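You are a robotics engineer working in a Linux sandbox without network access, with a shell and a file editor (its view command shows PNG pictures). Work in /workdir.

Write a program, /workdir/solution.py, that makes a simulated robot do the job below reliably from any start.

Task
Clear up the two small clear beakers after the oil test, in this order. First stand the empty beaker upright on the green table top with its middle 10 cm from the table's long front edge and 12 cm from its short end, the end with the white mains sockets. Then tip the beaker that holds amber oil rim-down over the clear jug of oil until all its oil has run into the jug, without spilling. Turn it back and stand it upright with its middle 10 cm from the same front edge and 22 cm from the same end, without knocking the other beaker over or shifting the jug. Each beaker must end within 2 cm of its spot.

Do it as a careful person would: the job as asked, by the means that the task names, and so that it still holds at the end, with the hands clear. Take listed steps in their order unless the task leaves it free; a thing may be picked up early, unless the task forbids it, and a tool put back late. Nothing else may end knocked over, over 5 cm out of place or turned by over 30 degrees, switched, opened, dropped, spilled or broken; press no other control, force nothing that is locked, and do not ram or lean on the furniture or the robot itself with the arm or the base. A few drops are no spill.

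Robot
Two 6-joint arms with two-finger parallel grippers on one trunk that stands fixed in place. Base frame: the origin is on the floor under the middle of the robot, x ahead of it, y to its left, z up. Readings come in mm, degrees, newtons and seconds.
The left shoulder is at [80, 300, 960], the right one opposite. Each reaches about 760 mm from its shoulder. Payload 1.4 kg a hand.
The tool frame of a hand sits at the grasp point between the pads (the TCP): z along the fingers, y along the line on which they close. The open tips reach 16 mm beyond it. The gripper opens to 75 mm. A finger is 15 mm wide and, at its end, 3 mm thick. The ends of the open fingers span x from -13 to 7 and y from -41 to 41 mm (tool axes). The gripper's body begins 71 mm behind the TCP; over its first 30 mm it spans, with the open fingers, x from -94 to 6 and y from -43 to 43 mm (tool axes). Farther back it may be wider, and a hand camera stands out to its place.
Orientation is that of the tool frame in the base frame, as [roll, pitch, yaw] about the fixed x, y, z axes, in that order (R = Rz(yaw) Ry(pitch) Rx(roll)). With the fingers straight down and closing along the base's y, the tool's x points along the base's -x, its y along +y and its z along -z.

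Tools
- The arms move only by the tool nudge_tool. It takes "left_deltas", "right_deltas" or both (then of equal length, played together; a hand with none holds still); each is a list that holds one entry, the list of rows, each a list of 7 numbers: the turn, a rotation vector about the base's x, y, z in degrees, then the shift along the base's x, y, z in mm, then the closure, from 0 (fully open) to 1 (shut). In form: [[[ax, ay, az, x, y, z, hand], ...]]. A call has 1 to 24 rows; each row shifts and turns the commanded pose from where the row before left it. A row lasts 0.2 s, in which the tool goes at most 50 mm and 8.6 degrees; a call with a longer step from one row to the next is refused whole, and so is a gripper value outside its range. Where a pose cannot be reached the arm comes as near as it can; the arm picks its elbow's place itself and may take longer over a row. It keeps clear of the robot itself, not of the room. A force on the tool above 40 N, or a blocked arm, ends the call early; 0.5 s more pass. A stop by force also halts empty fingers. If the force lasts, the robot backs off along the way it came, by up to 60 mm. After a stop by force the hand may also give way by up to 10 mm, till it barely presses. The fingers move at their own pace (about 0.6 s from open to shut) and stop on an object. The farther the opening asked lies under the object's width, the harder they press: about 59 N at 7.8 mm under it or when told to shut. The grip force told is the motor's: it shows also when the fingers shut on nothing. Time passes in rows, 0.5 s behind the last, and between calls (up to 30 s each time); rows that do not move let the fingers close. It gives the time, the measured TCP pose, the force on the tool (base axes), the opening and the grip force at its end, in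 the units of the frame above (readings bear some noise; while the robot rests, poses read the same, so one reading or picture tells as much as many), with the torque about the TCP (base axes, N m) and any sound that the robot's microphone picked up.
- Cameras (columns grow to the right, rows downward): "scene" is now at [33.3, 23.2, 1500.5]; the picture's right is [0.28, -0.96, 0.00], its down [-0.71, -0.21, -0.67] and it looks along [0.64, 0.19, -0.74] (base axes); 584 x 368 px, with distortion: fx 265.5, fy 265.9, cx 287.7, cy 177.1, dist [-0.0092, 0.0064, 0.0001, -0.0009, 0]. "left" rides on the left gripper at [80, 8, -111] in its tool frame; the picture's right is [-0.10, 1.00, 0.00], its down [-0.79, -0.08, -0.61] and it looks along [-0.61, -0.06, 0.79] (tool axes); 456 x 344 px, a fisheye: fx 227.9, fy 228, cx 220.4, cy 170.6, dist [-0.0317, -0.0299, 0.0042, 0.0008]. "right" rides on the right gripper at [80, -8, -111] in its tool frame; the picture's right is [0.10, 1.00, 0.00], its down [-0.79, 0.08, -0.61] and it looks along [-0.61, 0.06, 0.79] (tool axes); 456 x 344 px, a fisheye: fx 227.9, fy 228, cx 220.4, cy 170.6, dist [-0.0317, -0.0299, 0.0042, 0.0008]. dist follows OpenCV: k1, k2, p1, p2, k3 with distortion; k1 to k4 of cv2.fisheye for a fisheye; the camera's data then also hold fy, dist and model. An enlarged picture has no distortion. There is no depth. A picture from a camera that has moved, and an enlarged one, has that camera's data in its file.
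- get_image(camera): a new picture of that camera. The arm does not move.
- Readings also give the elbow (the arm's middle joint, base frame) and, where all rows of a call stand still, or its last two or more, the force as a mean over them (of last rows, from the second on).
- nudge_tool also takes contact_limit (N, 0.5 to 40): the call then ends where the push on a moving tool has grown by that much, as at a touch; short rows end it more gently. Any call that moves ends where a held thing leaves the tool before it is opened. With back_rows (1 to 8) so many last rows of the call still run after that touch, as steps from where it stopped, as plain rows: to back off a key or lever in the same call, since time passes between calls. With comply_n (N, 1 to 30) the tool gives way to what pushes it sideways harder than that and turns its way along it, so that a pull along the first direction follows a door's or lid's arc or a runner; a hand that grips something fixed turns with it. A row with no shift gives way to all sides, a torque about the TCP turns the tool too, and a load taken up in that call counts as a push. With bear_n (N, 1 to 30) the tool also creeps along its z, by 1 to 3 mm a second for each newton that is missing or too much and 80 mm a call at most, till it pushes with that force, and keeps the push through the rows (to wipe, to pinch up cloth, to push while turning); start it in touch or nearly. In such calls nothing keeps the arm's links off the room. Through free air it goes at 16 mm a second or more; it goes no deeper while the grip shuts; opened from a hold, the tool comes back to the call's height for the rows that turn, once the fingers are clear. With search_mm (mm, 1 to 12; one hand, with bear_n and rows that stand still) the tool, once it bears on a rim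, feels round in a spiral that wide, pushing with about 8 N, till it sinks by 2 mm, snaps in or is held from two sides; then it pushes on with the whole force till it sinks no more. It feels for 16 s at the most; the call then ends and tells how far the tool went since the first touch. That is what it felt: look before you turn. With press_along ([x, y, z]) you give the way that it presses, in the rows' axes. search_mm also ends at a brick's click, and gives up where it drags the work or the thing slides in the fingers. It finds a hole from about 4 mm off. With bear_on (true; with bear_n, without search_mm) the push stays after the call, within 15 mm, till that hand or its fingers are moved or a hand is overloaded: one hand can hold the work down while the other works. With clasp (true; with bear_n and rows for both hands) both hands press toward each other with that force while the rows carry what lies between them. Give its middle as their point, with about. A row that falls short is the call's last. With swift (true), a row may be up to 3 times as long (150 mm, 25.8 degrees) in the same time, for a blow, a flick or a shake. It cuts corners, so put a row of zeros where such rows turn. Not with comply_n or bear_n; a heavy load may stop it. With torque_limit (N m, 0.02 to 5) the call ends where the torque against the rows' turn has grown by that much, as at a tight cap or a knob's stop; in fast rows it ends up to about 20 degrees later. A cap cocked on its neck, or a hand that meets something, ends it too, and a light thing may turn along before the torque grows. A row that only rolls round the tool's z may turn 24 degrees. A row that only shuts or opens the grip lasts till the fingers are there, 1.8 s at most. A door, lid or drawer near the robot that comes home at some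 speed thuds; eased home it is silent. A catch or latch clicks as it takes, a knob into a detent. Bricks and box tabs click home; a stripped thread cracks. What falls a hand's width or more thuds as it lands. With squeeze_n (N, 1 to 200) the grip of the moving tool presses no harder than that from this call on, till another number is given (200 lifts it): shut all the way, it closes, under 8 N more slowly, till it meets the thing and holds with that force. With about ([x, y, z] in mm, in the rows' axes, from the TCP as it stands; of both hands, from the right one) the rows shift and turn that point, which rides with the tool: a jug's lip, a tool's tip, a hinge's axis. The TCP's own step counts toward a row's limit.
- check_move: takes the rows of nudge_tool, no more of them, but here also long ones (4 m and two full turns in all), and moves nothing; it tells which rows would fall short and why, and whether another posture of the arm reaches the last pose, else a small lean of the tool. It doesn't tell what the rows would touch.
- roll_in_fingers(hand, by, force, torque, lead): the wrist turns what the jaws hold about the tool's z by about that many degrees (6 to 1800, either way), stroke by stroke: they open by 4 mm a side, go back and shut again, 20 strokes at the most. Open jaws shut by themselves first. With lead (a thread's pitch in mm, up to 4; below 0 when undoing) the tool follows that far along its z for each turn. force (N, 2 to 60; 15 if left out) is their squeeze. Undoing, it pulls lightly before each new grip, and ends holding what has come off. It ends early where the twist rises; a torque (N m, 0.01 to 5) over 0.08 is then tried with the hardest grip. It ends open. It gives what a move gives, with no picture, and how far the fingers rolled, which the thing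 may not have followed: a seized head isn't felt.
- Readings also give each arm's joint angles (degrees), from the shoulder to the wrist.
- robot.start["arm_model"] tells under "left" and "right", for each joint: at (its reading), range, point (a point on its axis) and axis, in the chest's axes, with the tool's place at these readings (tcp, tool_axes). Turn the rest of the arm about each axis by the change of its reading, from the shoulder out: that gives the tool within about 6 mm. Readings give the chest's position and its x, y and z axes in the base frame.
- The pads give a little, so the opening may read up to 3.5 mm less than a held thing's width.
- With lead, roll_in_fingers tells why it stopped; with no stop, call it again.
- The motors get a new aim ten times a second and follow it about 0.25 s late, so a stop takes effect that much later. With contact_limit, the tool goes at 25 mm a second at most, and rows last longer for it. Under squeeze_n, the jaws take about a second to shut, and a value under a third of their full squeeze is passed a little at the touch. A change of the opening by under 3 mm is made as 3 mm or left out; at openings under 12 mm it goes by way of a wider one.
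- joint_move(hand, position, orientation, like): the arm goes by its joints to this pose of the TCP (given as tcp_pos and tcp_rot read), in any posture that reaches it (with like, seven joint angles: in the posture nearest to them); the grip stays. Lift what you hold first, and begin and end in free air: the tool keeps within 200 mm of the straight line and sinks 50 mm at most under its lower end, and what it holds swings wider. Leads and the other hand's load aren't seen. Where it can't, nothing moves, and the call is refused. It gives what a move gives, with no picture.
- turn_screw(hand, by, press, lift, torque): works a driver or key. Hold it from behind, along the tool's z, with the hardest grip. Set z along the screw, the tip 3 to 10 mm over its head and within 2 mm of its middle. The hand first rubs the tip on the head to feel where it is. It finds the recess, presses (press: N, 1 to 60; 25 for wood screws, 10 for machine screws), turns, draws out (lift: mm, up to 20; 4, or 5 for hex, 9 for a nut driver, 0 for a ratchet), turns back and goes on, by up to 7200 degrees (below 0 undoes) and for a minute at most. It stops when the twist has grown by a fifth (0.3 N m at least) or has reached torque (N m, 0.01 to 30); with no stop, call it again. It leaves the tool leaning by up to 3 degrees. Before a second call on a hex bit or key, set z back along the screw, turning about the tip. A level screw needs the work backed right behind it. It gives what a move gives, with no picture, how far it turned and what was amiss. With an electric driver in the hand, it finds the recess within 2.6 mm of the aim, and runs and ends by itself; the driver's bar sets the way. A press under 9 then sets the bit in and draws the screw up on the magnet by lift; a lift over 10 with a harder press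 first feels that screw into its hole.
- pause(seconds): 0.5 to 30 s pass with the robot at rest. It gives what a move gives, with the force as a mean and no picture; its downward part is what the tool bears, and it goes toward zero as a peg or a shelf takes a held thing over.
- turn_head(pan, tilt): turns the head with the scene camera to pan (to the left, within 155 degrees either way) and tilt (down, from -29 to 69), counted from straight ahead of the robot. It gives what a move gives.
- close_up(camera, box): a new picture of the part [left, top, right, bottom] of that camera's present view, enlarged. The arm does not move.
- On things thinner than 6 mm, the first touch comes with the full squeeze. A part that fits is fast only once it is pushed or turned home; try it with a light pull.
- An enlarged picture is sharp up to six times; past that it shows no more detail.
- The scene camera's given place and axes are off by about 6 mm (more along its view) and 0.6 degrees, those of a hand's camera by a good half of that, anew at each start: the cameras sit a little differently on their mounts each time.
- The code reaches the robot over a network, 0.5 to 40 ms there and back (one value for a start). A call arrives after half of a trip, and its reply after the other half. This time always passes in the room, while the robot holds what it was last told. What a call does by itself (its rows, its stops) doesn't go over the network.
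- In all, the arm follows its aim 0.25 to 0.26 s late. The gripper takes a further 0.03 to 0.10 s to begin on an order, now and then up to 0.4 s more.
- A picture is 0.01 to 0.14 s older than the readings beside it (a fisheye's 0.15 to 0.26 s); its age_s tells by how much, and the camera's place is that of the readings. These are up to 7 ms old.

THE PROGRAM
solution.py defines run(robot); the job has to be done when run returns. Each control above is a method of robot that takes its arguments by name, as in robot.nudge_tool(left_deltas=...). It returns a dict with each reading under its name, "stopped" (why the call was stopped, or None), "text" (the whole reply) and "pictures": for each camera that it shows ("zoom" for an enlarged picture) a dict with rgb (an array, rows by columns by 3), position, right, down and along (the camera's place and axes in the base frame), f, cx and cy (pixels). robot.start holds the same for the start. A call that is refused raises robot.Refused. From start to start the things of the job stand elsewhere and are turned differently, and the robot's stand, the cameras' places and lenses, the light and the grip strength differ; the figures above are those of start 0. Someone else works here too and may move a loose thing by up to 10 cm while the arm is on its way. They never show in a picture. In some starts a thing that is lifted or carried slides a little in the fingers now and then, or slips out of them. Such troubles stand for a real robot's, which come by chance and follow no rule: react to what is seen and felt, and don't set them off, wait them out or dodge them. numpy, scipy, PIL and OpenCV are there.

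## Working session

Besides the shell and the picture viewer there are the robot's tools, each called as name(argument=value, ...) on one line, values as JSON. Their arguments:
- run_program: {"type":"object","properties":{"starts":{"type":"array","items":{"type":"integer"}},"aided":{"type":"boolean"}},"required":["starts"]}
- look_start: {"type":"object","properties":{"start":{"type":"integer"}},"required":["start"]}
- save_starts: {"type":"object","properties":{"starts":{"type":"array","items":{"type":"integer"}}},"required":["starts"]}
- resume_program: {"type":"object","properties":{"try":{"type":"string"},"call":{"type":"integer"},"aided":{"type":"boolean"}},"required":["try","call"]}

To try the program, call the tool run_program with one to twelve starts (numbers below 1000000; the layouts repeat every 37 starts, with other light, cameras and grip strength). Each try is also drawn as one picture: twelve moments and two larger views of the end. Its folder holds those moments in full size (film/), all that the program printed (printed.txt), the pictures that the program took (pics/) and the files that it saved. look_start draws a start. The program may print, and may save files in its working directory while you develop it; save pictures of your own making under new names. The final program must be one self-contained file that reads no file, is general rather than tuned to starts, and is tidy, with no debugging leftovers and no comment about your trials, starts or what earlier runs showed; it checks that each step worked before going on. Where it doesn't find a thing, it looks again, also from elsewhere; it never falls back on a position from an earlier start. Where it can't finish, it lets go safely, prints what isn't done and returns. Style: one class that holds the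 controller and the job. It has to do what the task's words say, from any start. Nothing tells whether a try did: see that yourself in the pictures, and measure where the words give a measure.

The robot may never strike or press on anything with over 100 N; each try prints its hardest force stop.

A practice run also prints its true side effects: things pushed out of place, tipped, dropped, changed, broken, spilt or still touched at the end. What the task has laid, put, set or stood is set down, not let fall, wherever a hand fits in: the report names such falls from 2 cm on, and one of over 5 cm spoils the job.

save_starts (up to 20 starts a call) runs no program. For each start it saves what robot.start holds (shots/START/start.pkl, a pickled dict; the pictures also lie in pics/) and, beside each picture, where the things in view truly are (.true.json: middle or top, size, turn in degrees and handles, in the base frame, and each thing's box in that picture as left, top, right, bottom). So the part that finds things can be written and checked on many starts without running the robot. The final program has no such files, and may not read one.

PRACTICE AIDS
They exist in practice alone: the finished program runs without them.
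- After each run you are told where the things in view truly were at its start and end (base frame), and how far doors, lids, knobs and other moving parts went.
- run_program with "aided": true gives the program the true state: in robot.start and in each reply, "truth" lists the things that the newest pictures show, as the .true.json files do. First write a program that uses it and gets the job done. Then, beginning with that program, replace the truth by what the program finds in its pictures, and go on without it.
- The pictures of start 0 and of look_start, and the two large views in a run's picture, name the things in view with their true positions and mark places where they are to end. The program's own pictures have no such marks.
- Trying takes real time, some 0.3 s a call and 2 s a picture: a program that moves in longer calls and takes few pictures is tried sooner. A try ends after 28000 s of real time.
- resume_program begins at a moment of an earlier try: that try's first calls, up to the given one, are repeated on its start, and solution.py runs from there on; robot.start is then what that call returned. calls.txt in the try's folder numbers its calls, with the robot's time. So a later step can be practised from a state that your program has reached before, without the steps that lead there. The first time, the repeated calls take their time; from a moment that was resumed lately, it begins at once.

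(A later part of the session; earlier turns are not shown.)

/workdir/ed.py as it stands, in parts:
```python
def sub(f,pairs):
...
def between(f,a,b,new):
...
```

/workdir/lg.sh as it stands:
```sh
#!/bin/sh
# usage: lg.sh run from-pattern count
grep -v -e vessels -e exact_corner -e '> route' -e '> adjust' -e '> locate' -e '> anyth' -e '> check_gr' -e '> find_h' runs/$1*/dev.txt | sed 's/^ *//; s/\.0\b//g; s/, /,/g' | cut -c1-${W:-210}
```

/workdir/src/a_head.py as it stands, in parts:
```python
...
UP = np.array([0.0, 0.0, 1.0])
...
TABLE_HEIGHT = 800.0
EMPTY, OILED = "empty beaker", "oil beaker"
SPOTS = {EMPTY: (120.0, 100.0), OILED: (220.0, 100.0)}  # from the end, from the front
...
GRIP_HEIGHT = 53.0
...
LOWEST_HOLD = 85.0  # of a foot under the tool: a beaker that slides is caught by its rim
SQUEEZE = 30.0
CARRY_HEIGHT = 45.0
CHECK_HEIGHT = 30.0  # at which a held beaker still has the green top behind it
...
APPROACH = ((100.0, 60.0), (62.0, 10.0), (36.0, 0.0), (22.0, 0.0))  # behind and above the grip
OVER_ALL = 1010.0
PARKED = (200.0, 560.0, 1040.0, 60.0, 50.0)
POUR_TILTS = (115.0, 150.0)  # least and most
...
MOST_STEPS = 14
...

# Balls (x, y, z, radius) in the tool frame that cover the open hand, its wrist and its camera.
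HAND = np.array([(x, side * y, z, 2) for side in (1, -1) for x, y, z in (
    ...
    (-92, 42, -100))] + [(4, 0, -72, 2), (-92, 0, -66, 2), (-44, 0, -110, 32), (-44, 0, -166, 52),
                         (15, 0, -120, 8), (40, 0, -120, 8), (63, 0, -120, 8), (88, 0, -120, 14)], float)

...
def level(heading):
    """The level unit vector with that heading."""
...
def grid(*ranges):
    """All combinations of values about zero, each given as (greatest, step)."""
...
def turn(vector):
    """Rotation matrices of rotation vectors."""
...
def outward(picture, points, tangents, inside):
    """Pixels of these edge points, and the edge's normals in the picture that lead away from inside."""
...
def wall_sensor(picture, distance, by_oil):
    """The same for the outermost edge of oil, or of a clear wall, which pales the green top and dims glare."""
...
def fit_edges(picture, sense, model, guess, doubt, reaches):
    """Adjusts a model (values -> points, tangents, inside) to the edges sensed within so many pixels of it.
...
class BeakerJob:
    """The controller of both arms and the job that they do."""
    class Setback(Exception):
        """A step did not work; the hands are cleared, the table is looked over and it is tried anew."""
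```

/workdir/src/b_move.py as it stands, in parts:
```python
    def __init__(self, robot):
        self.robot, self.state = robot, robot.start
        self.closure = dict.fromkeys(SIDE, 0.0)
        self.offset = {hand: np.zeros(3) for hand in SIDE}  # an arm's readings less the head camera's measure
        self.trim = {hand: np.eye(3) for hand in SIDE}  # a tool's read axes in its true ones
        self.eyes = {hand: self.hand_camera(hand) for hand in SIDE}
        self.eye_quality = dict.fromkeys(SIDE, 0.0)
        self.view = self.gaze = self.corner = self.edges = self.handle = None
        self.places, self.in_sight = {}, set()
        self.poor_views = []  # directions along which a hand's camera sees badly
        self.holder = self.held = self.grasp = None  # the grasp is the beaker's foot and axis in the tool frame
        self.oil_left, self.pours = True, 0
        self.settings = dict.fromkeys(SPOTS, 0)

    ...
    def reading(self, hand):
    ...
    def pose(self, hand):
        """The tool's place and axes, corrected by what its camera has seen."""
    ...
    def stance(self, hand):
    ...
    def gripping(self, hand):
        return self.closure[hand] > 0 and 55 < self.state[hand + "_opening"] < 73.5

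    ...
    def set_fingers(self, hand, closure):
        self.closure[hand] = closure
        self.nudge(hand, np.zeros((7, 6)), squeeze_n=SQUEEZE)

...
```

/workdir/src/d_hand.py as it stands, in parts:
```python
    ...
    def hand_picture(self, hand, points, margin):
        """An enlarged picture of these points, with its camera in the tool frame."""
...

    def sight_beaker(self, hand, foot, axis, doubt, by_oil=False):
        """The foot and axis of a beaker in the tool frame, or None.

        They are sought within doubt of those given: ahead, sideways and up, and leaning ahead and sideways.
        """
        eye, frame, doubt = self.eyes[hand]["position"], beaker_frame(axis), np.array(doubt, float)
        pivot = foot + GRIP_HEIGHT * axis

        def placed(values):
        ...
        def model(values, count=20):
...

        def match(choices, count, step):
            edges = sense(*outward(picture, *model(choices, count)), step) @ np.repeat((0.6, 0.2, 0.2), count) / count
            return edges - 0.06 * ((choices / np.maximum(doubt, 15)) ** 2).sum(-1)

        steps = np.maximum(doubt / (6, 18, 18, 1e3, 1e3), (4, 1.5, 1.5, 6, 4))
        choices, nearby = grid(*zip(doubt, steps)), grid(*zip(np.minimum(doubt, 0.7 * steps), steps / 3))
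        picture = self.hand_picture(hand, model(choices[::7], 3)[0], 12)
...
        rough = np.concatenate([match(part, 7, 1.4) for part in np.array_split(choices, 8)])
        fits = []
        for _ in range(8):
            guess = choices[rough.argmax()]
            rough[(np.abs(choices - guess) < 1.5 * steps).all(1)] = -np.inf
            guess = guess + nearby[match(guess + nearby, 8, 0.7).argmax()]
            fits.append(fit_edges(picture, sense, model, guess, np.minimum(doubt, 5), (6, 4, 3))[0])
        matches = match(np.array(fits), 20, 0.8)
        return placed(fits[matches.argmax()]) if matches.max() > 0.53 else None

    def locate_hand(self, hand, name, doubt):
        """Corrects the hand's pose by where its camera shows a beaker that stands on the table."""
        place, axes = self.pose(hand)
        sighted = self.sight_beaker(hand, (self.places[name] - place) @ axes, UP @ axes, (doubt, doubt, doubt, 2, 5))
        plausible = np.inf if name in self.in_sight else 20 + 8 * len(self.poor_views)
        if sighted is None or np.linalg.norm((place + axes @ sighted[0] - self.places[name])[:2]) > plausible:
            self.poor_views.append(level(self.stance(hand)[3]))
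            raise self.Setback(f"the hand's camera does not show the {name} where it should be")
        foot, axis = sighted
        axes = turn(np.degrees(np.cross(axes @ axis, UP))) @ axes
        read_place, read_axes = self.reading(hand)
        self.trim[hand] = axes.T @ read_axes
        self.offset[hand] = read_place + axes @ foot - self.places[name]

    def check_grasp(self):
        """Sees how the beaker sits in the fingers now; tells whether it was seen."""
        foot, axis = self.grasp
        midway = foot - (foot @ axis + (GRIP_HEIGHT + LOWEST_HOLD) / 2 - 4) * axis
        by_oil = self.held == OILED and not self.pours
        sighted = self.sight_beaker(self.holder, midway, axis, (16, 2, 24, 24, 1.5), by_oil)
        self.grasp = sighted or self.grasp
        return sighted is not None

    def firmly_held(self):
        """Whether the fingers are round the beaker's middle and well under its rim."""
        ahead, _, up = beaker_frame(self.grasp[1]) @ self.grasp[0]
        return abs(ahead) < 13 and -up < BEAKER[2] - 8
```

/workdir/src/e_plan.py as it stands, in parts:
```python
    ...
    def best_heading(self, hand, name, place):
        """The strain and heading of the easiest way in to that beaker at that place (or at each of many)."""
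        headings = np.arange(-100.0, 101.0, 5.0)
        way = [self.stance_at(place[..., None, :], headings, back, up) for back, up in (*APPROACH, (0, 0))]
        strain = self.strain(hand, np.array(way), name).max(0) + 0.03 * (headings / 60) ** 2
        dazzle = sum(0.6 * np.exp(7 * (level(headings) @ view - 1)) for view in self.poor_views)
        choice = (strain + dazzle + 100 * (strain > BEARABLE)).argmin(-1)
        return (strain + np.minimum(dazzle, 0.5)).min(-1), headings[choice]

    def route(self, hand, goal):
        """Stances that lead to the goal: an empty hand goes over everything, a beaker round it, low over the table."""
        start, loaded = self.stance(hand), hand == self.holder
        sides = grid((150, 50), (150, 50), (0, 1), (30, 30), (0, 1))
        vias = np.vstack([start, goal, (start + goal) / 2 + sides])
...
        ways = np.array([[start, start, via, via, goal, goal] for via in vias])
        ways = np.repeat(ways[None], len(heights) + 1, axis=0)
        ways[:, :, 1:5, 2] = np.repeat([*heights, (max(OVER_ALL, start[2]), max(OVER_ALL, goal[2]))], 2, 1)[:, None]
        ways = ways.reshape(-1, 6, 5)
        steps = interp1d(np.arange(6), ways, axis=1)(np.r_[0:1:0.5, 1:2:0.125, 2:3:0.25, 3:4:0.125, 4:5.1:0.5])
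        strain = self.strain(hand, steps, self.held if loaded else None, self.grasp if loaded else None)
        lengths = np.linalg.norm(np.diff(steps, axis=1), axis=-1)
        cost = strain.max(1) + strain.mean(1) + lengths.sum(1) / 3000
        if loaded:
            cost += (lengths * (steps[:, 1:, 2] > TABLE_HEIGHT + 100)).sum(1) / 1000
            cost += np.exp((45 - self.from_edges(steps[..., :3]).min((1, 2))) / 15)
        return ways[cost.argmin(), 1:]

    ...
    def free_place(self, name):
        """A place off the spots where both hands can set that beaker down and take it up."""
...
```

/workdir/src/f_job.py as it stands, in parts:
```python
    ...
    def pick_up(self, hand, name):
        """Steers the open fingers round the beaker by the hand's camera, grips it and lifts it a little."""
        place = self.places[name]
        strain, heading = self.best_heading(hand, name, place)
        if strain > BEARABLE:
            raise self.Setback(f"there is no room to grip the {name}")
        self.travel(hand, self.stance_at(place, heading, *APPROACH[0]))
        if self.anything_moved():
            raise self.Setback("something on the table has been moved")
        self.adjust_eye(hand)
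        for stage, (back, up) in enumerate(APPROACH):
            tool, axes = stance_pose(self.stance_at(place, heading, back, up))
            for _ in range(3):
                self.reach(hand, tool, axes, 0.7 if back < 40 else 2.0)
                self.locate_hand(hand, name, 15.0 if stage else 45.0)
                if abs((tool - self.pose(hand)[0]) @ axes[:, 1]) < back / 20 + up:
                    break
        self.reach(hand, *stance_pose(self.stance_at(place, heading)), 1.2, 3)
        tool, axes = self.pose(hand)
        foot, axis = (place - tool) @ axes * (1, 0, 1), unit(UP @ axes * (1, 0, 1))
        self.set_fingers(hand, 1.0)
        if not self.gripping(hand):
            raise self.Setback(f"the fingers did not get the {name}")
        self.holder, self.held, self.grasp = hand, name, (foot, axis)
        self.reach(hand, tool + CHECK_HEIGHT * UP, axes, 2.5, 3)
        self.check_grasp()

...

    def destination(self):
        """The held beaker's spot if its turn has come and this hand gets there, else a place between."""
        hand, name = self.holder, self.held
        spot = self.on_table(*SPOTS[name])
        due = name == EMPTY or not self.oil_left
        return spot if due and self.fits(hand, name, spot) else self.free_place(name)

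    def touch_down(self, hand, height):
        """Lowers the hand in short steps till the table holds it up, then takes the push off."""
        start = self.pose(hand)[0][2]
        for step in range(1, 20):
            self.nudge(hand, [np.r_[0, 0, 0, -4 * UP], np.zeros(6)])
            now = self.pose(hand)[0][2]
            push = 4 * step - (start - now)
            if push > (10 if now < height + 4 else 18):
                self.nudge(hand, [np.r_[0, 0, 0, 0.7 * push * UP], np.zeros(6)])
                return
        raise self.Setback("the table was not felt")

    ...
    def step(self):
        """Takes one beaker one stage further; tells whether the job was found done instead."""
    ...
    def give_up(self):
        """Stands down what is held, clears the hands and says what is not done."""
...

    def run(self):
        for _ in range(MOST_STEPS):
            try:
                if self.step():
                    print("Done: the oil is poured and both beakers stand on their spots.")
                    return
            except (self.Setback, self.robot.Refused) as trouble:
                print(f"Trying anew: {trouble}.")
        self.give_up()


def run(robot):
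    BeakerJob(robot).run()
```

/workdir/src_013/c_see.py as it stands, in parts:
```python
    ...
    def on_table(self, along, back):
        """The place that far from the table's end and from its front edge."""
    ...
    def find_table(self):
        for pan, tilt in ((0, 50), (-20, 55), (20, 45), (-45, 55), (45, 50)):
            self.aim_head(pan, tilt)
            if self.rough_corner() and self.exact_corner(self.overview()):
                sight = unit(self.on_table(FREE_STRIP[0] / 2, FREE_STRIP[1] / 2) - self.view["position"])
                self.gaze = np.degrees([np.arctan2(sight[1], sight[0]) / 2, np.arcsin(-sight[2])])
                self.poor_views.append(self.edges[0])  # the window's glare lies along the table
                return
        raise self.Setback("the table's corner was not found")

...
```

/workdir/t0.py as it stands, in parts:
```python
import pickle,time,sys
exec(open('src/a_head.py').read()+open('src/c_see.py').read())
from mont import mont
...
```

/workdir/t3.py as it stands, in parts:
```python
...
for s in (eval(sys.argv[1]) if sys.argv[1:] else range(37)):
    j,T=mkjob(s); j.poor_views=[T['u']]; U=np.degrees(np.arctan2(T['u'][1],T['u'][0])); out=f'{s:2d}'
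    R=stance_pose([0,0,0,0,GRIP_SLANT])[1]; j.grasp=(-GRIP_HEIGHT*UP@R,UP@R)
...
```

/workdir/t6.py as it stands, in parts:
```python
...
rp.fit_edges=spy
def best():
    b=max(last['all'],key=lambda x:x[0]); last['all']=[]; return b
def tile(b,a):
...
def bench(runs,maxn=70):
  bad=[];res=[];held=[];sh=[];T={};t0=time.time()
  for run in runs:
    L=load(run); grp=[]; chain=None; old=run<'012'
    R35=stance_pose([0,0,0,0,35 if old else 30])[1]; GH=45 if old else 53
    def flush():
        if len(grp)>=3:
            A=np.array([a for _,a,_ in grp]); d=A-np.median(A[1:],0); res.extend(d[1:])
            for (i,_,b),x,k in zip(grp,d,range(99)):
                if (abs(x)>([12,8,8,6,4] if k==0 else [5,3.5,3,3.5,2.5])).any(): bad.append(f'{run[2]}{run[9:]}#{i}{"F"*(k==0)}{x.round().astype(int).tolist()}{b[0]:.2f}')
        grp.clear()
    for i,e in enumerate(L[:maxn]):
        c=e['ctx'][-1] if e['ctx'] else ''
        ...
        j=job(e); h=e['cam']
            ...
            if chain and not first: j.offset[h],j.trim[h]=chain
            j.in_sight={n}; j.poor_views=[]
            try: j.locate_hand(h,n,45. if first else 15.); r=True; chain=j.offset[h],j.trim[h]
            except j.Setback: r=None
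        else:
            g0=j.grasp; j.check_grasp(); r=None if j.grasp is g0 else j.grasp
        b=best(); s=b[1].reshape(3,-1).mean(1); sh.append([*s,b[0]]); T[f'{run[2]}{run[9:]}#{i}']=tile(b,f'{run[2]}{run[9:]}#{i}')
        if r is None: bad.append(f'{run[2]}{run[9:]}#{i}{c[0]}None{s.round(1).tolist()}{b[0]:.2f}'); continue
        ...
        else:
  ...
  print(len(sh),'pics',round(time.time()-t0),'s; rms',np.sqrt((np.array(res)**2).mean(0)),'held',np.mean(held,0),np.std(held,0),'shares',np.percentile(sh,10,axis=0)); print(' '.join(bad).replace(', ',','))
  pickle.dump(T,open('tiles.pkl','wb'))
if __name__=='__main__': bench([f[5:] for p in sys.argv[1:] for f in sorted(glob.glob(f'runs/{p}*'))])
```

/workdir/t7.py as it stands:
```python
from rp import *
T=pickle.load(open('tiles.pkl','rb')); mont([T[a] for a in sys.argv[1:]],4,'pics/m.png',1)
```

View /workdir/pics/m.png

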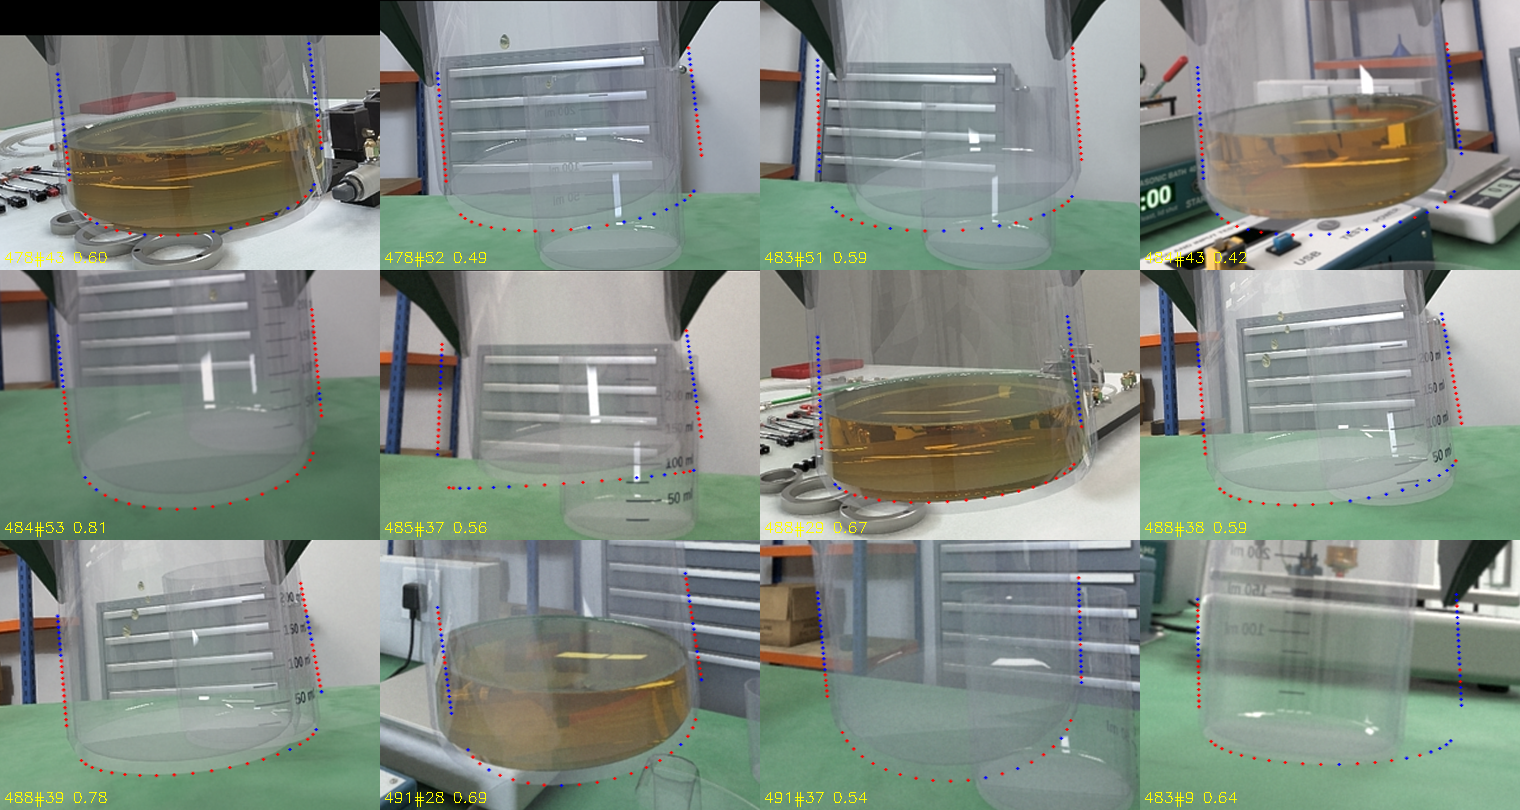

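```bash
cd /workdir; python3 - <<'E'
from ed import *
between('src/d_hand.py',"        def match(choices, count, step):","    def firmly_held",'''        def match(choices, count, step):
            return sense(*outward(picture, *model(choices, count)), step) @ np.repeat((0.6, 0.2, 0.2), count) / count

        def merit(choices, count, step):
            return match(choices, count, step) - 0.08 * np.minimum((choices / spread) ** 2, 1).sum(-1)

        spread = np.minimum(2 * doubt + (0, 0, 0, 12, 2), (12, 12, 15, 20, 20))
        steps = np.maximum(doubt / (9, 18, 18, 1e3, 1e3), (4, 1.5, 1.5, 6, 4))
        choices, nearby = grid(*zip(doubt, steps)), grid(*zip(np.minimum(doubt, 0.7 * steps), steps / 3))
        picture = self.hand_picture(hand, model(choices[::7] * (0.5, 1, 1, 1, 1), 3)[0], 12)
        sense = wall_sensor(picture, np.linalg.norm(foot - eye), by_oil)
        rough = np.concatenate([merit(part, 7, 1.4) for part in np.array_split(choices, 10)])
        fits = []
        for _ in range(10):
            guess = choices[rough.argmax()]
            rough[(np.abs(choices - guess) < 1.5 * steps).all(1)] = -np.inf
            guess = guess + nearby[merit(guess + nearby, 8, 0.7).argmax()]
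            fits.append(fit_edges(picture, sense, model, guess, np.minimum(doubt / 4, 5), (6, 4, 3))[0])
        best = fits[merit(np.array(fits), 20, 0.8).argmax()]
        return placed(best) if match(best, 20, 0.8) > 0.6 else None

    def locate_hand(self, hand, name, first):
        """Corrects the hand's pose by where its camera shows a beaker that stands on the table."""
        place, axes = self.pose(hand)
        doubt = (45, 45, 40, 6, 8) if first else (54, 18, 15, 6, 5)
        sighted = self.sight_beaker(hand, (self.places[name] - place) @ axes, UP @ axes, doubt)
        plausible = 16 if not first else np.inf if name in self.in_sight else 20 + 8 * len(self.poor_views)
        if sighted is None or np.linalg.norm((place + axes @ sighted[0] - self.places[name])[:2]) > plausible:
            self.poor_views.append(level(self.stance(hand)[3]))
            raise self.Setback(f"the hand's camera does not show the {name} where it should be")
        foot, axis = sighted
        axes = turn(np.degrees(np.cross(axes @ axis, UP))) @ axes
        read_place, read_axes = self.reading(hand)
        self.trim[hand] = axes.T @ read_axes
        self.offset[hand] = read_place + axes @ foot - self.places[name]

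    def check_grasp(self):
        """Sees how the beaker sits in the fingers now; tells whether it was seen."""
        by_oil = self.held == OILED and not self.pours
        sighted = self.sight_beaker(self.holder, *self.grasp, (16, 1.5, 34, 24, 1.0), by_oil)
        self.grasp = sighted or self.grasp
        return sighted is not None

''')
sub('src/d_hand.py',[("doubt = (45, 45, 40, 6, 8) if first else (54, 18, 15, 6, 5)","doubt = (45, 45, 40, 4, 8) if first else (54, 18, 15, 4, 5)")])
sub('src/f_job.py',[("self.locate_hand(hand, name, 15.0 if stage else 45.0)","self.locate_hand(hand, name, stage == 0)")])
sub('src/a_head.py',[("SQUEEZE = 30.0\n","")])
sub('src/b_move.py',[("np.zeros((7, 6)), squeeze_n=SQUEEZE)","np.zeros((6, 6)))"),("55 < self.state","62 < self.state")])
sub('t6.py',[("45. if first else 15.","first"),("g0=j.grasp;","j.pours=int(any('peek' in x['ctx'] for x in L[:i])); g0=j.grasp;"),
("b=max(last['all'],key=lambda x:x[0]); last['all']=[]; return b","b=last['all'][last['k']]; last['all']=[]; return b"),
("sh.append([*s,b[0]]);","sh.append([*s,b[0]]); low+=[(round(b[0],2),f'{run[2]}{run[9:]}#{i}')]*(c[0]=='l');"),
("bad=[];res=[]","low=[];bad=[];res=[]"),("  pickle.dump(T,","  print(sorted(low)[:22]); pickle.dump(T,"),
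("def best():","""import inspect,textwrap
_s=open('src/d_hand.py').read(); _s=textwrap.dedent(_s[_s.index('    def sight_beaker'):_s.index('    def locate_hand')]).replace("best = fits[merit(np.array(fits), 20, 0.8).argmax()]","LAST['k']=merit(np.array(fits), 20, 0.8).argmax(); best=fits[LAST['k']]")
rp.LAST=last; exec(_s,rp.__dict__); BeakerJob.sight_beaker=rp.sight_beaker
def best():""")])
E
python3 t6.py 014 013 011
```

```text
461 pics 428 s; rms [1.06 0.86 0.77 0.83 0.44] held [ 0.07 -0.31 -2.79 -0.87] [4.71 0.81 8.7  3.49] shares [0.8  0.45 0.4  0.64]
440#38cNone[0.8,0.5,0.0]0.52 462#17H[2,0,-7,0]0.78 462#19cNone[0.6,0.6,0.2]0.46 462#31H[1,-1,-26,-1]0.74 462#36H[4,-1,-29,0]0.76 462#37H[5,-1,-30,1]0.76 478#26H[2,0,-32,4]0.77 478#29H[3,0,-33,4]0.73 478#30H[2,0,-31,1]0.76 478#43H[6,0,5,-8]0.85 478#52cNone[0.4,0.4,0.0]0.43 478#53H[11,-1,11,-11]0.78 483#9lNone[1.0,0.6,0.6]0.78 483#10lNone[1.0,0.6,1.0]0.82 483#11lNone[1.0,0.6,0.9]0.81 483#12lNone[1.0,0.6,0.8]0.81 483#13lNone[1.0,0.6,0.8]0.81 483#14lNone[1.0,0.6,0.8]0.83 483#51cNone[0.6,1.0,0.2]0.53 483#52H[-9,4,7,0]0.69 484#8lNone[0.5,1.0,0.4]0.49 484#29cNone[0.6,0.0,0.4]0.44 484#52cNone[0.6,1.0,0.0]0.55 484#53H[-1,-1,3,-11]0.80 485#14cNone[0.9,0.0,0.4]0.59 485#37cNone[0.4,0.3,0.4]0.52 485#38H[8,-1,4,0]0.73 488#15cNone[0.8,0.0,0.6]0.56 488#38cNone[0.6,0.7,0.6]0.58 488#39H[-9,-3,1,3]0.78 488#53H[-7,-2,3,0]0.69 490#8lNone[0.5,0.6,1.0]0.56 491#12H[12,-1,-9,-11]0.82 491#14H[11,-2,-11,-8]0.76 491#15H[12,-2,-10,-9]0.82 491#26H[-2,-1,-12,-2]0.69 491#28H[0,-2,-12,-2]0.72 491#37cNone[0.6,0.1,0.3]0.54 491#38H[9,0,-6,-11]0.69 494#9lNone[0.6,0.0,0.6]0.62 494#22lNone[0.7,0.3,0.4]0.55 494#37lNone[0.8,0.7,0.4]0.56 494#38lNone[0.7,0.8,0.4]0.58 494#39lNone[0.6,0.8,0.4]0.58 494#41cNone[0.3,0.9,0.4]0.52 494#55H[21,0,-19,-16]0.90 340#52H[4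,-2,-34,1]0.89 340#54H[0,-2,-33,3]0.90 340#55H[-4,-2,-32,4]0.74 340#57H[-8,-1,-29,8]0.91 340#58H[-8,-1,-29,9]0.88 344#9lNone[0.6,0.8,0.0]0.64 362#14cNone[0.6,0.6,0.2]0.58 362#35cNone[0.7,0.0,0.0]0.43 362#45H[-24,0,-8,3]0.63 362#46H[-22,-1,-10,4]0.65 137#31lNone[0.8,0.4,0.2]0.56 137#37lNone[0.9,0.4,0.2]0.58 137#49lNone[0.4,1.0,0.2]0.54 137#55lNone[0.6,0.8,0.3]0.54 137#61lNone[0.5,1.0,0.2]0.55 137#67lNone[0.8,0.3,0.2]0.53 145#34H[5,0,7,-12]0.75 145#35H[8,0,6,-12]0.91 150#14cNone[0.8,0.7,0.2]0.59 150#48cNone[0.7,0.8,0.2]0.55 150#69cNone[0.8,0.0,0.2]0.52 156#13cNone[0.6,0.7,0.6]0.59 156#14H[1,0,3,-10]0.66 171#8[0,4,-2,0,0]0.91 171#25cNone[0.4,0.5,0.4]0.53
[(0.49, '484#8'), (0.53, '137#67'), (0.54, '137#49'), (0.54, '137#55'), (0.55, '137#61'), (0.55, '494#22'), (0.56, '137#31'), (0.56, '490#8'), (0.56, '494#37'), (0.58, '137#37'), (0.58, '494#38'), (0.58, '494#39'), (0.61, '494#35'), (0.62, '494#9'), (0.63, '150#27'), (0.63, '494#36'), (0.63, '494#40'), (0.64, '137#25'), (0.64, '150#21'), (0.64, '150#33'), (0.64, '344#18'), (0.64, '344#9')]
```

```bash
cd /workdir; python3 t7.py 494#22 494#35 494#37 494#39 150#27 344#18 488#39 483#52;  ./lg.sh 014_start94 | grep -e route -e RAISE -e '> pick' -e '< survey' | cut -c1-170 | grep -v "200,-\?560,1040" | head -20
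```

```text
< survey None j[430.8,169.6][532,106.9] e[476.5,-187.8][174.3,152.2] o[391.2,-82.2][280.4,67] corner [324.5,-362.9,800] 0.7s
> pick_up right empty beaker
< route [201.6,-558.7,1036.9,-60.1,49.9] [389.9,-237.8,1036.9,30,30] [389.9,-237.8,1010,30,30] [389.9,-237.8,1010,30,30] [389.9,-237.8,913,30,30]
RAISE Setback("the hand's camera does not show the empty beaker where it should be")
RAISE Setback("the hand's camera does not show the empty beaker where it should be")
< survey None j[434.3,171.6][532.8,107.3] e[433,-145.5][215.8,105.9] o[394.6,-80][281.4,67.5] corner [327.1,-361.6,800] 1.8s
> pick_up left empty beaker
< route [200.1,559.4,1038,60.1,49.8] [383,-58.9,1038,-60,30] [383,-58.9,1010,-60,30] [383,-58.9,1010,-60,30] [383,-58.9,913,-60,30]
RAISE Setback("the hand's camera does not show the empty beaker where it should be")
RAISE Setback("the hand's camera does not show the empty beaker where it should be")
< survey None j[434,173.1][534.3,106.9] e[432.1,-145][216.2,104.9] o[395.5,-79.7][281.6,68.4] corner [327.2,-361.5,800] 1.8s
> pick_up right empty beaker
< route [199.4,-557.4,1040.7,-59.2,50] [199.4,-557.4,1040.7,-59.2,50] [199.4,-557.4,1010,-59.2,50] [423.3,-244.6,1010,85,30] [423.3,-244.6,913,85,30]
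< route [433.5,-146.5,898,85.1,29.6] [427.2,-241.2,898,-20,30] [427.2,-241.2,898,-20,30] [427.2,-241.2,898,-20,30] [427.2,-241.2,898,-20,30]
< survey None j[430.7,169.6][532.1,106.8] e[426.5,-238.8][123.6,102.2] o[391.6,-82][280.6,67.5] corner [324.4,-363,800] 0.7s
> pick_up left oil beaker
< route [201.4,562.3,1040.6,60.7,50] [301,-39.7,1040.6,-25,30] [301,-39.7,1010,-25,30] [301,-39.7,1010,-25,30] [301,-39.7,913,-25,30]
< route [391.1,-80.4,898,-25,30.7] [391.1,-80.4,898,-25,30.7] [391.1,-80.4,898,-25,30.7] [514.1,-52,898,-10,30] [514.1,-52,898,-10,30]
RAISE Setback('the left arm was stopped: stopped in row 9 (left hand): the held thing left the tool; the commanded pose is now the measured one')
< route [515.5,-58.8,912.5,-10.6,28.2] [515.5,-58.8,912.5,-10.6,28.2] [515.5,-58.8,898,-10.6,28.2] [514.1,-52,898,-10,30] [514.1,-52,898,-10,30]
```

View /workdir/pics/m.png

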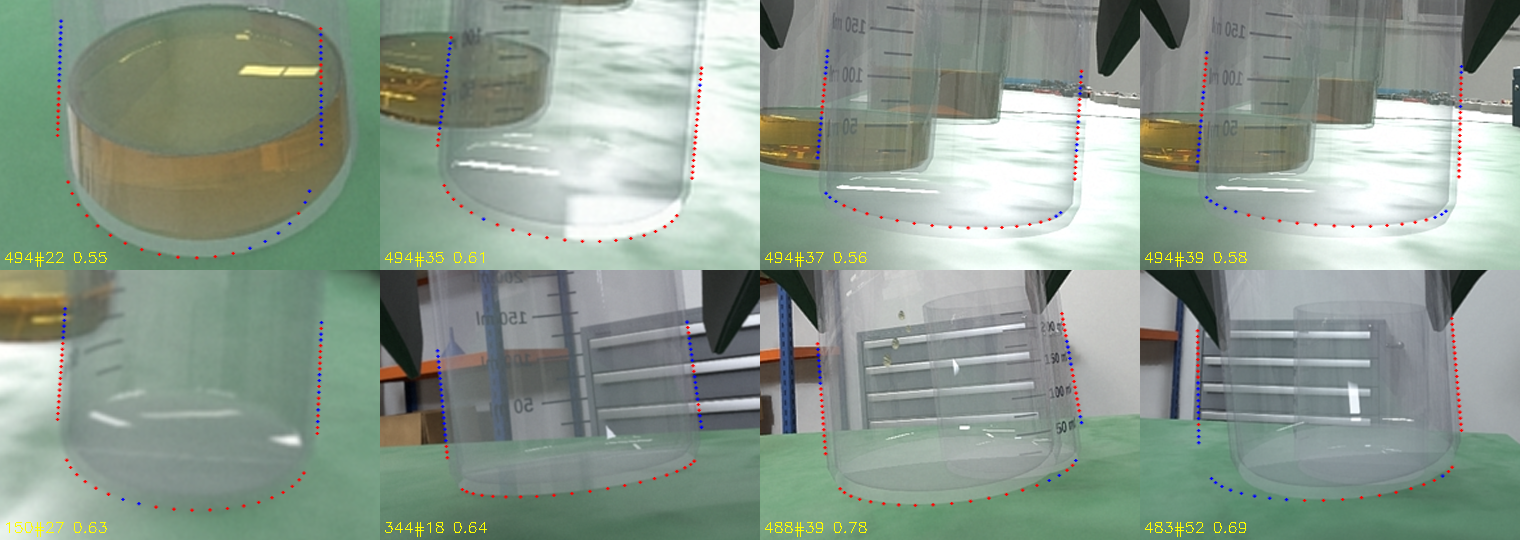

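```bash
cd /workdir; python3 - <<'E'
from ed import *
sub('src/a_head.py',[("(15, 0, -120, 8), (40, 0, -120, 8), (63, 0, -120, 8), (88, 0, -120, 14)], float)","(15, 0, -120, 8), (40, 0, -120, 8), (63, 0, -120, 8), (88, 0, -120, 14),\n                         (30, 0, -70, 18)], float)"),
("cover the open hand, its wrist and its camera.","cover the open hand, its wrist, its camera and that camera's sight."),
("OVER_ALL = 1010.0\n","OVER_ALL = 1010.0, 1055.0  # heights for an empty hand and a loaded one\n")])
sub('src/b_move.py',[("self.poor_views = []  # directions along which a hand's camera sees badly","self.poor_views = []  # places at which a hand's camera missed a beaker, and the ways that it looked")])
sub('src/c_see.py',[("                self.poor_views.append(self.edges[0])  # the window's glare lies along the table\n","")])
sub('src/d_hand.py',[("def sight_beaker(self, hand, foot, axis, doubt, by_oil=False):","def sight_beaker(self, hand, foot, axis, doubt, least=0.6, by_oil=False):"),
("match(best, 20, 0.8) > 0.6 else","match(best, 20, 0.8) > least else"),
("(16, 1.5, 34, 24, 1.0), by_oil)","(16, 1.5, 34, 24, 1.0), by_oil=by_oil)"),
("""        sighted = self.sight_beaker(hand, (self.places[name] - place) @ axes, UP @ axes, doubt)
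        plausible = 16 if not first else np.inf if name in self.in_sight else 20 + 8 * len(self.poor_views)
""","""        misses = len(self.missed_along(name))
        sighted = self.sight_beaker(hand, (self.places[name] - place) @ axes, UP @ axes, doubt,
                                    max(0.6 - 0.05 * misses, 0.5))
        plausible = 16 if not first else np.inf if name in self.in_sight else 28 + 10 * misses
"""),
("self.poor_views.append(level(self.stance(hand)[3]))","self.poor_views.append((self.places[name], level(self.stance(hand)[3])))"),
("    def locate_hand(self","""    def missed_along(self, name):
        \"\"\"The directions along which a hand's camera has missed that beaker where it stands now.\"\"\"
        return [way for place, way in self.poor_views if np.linalg.norm(place - self.places[name]) < 12]

    def locate_hand(self""")])
sub('src/e_plan.py',[("""        dazzle = sum(0.6 * np.exp(7 * (level(headings) @ view - 1)) for view in self.poor_views)
""","""        glare = self.edges[0]  # the window's light comes along the table
        dazzle = sum(0.6 * np.exp(7 * (level(headings) @ view - 1)) for view in [glare, *self.missed_along(name)])
"""),
("""        heights = [(max(start[2], TABLE_HEIGHT + GRIP_HEIGHT + CARRY_HEIGHT), goal[2])] * loaded + [(TABLE_HEIGHT + 120 + GRIP_HEIGHT,) * 2] * loaded
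""","""        floors = [TABLE_HEIGHT + GRIP_HEIGHT + lift for lift in (CARRY_HEIGHT, 125) if loaded] + [OVER_ALL[loaded]]
"""),
("""        ways = np.repeat(ways[None], len(heights) + 1, axis=0)
        ways[:, :, 1:5, 2] = np.repeat([*heights, (max(OVER_ALL, start[2]), max(OVER_ALL, goal[2]))], 2, 1)[:, None]
""","""        ways = np.repeat(ways[None], len(floors), axis=0)
        ways[:, :, 1:5, 2] = np.maximum.outer(floors, [start[2], start[2], goal[2], goal[2]])[:, None]
""")])
between('src/f_job.py',"    def destination(self):","    def touch_down",'''    def destination(self):
        """The held beaker's spot if its turn has come and this hand gets there, else a place between."""
        hand, name = self.holder, self.held
        if name == EMPTY or not self.oil_left:
            choices = [self.on_table(*SPOTS[name])]
        else:
            choices = [] if self.firmly_held() else [self.places[name]]
        return next((place for place in choices if self.fits(hand, name, place)), self.free_place(name))

''')
between('src/f_job.py',"    def run(self):","def run(robot)",'''    def run(self):
        troubles = []
        for _ in range(MOST_STEPS):
            try:
                if self.step():
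                    print("Done: the oil is poured and both beakers stand on their spots.")
                    return
                troubles.clear()
            except (self.Setback, self.robot.Refused) as trouble:
                print(f"Setback: {trouble}.")
                troubles.append(str(trouble))
                if troubles.count(troubles[-1]) > 4:
                    break
        self.give_up()


''')
sub('t3.py',[("j.poor_views=[T['u']]","j.poor_views=[]")])
E
python3 t3.py | awk '{print}' | cut -c1-140 | awk '{m=0; for(i=1;i<=NF;i++) if($i ~ /@/){split($i,a,"@"); if(a[1]>m)m=a[1]}; if(m>0.25|| NF>18) print}'; ./mk.sh
```

```text
 8 | l:e 0.0@-75 >[120 100] 0.0@-75 | l:o 0.1@-75 pour 2.8/125 >[220 100] 0.3@-95
25 | r:e 0.1@-60 >[120 100] 0.3@-45 | l:o 0.5@-105 pour 1.8/135 >[220 100] 0.3@-95
34 | r:e 0.0@-80 >[120 100] 0.0@-95 | l:o 0.0@-70 pour 1.9/135 >[490  70] 0.0@-90 | r:o 0.0@-85 >[220 100] 0.1@-140
1029 solution.py
```

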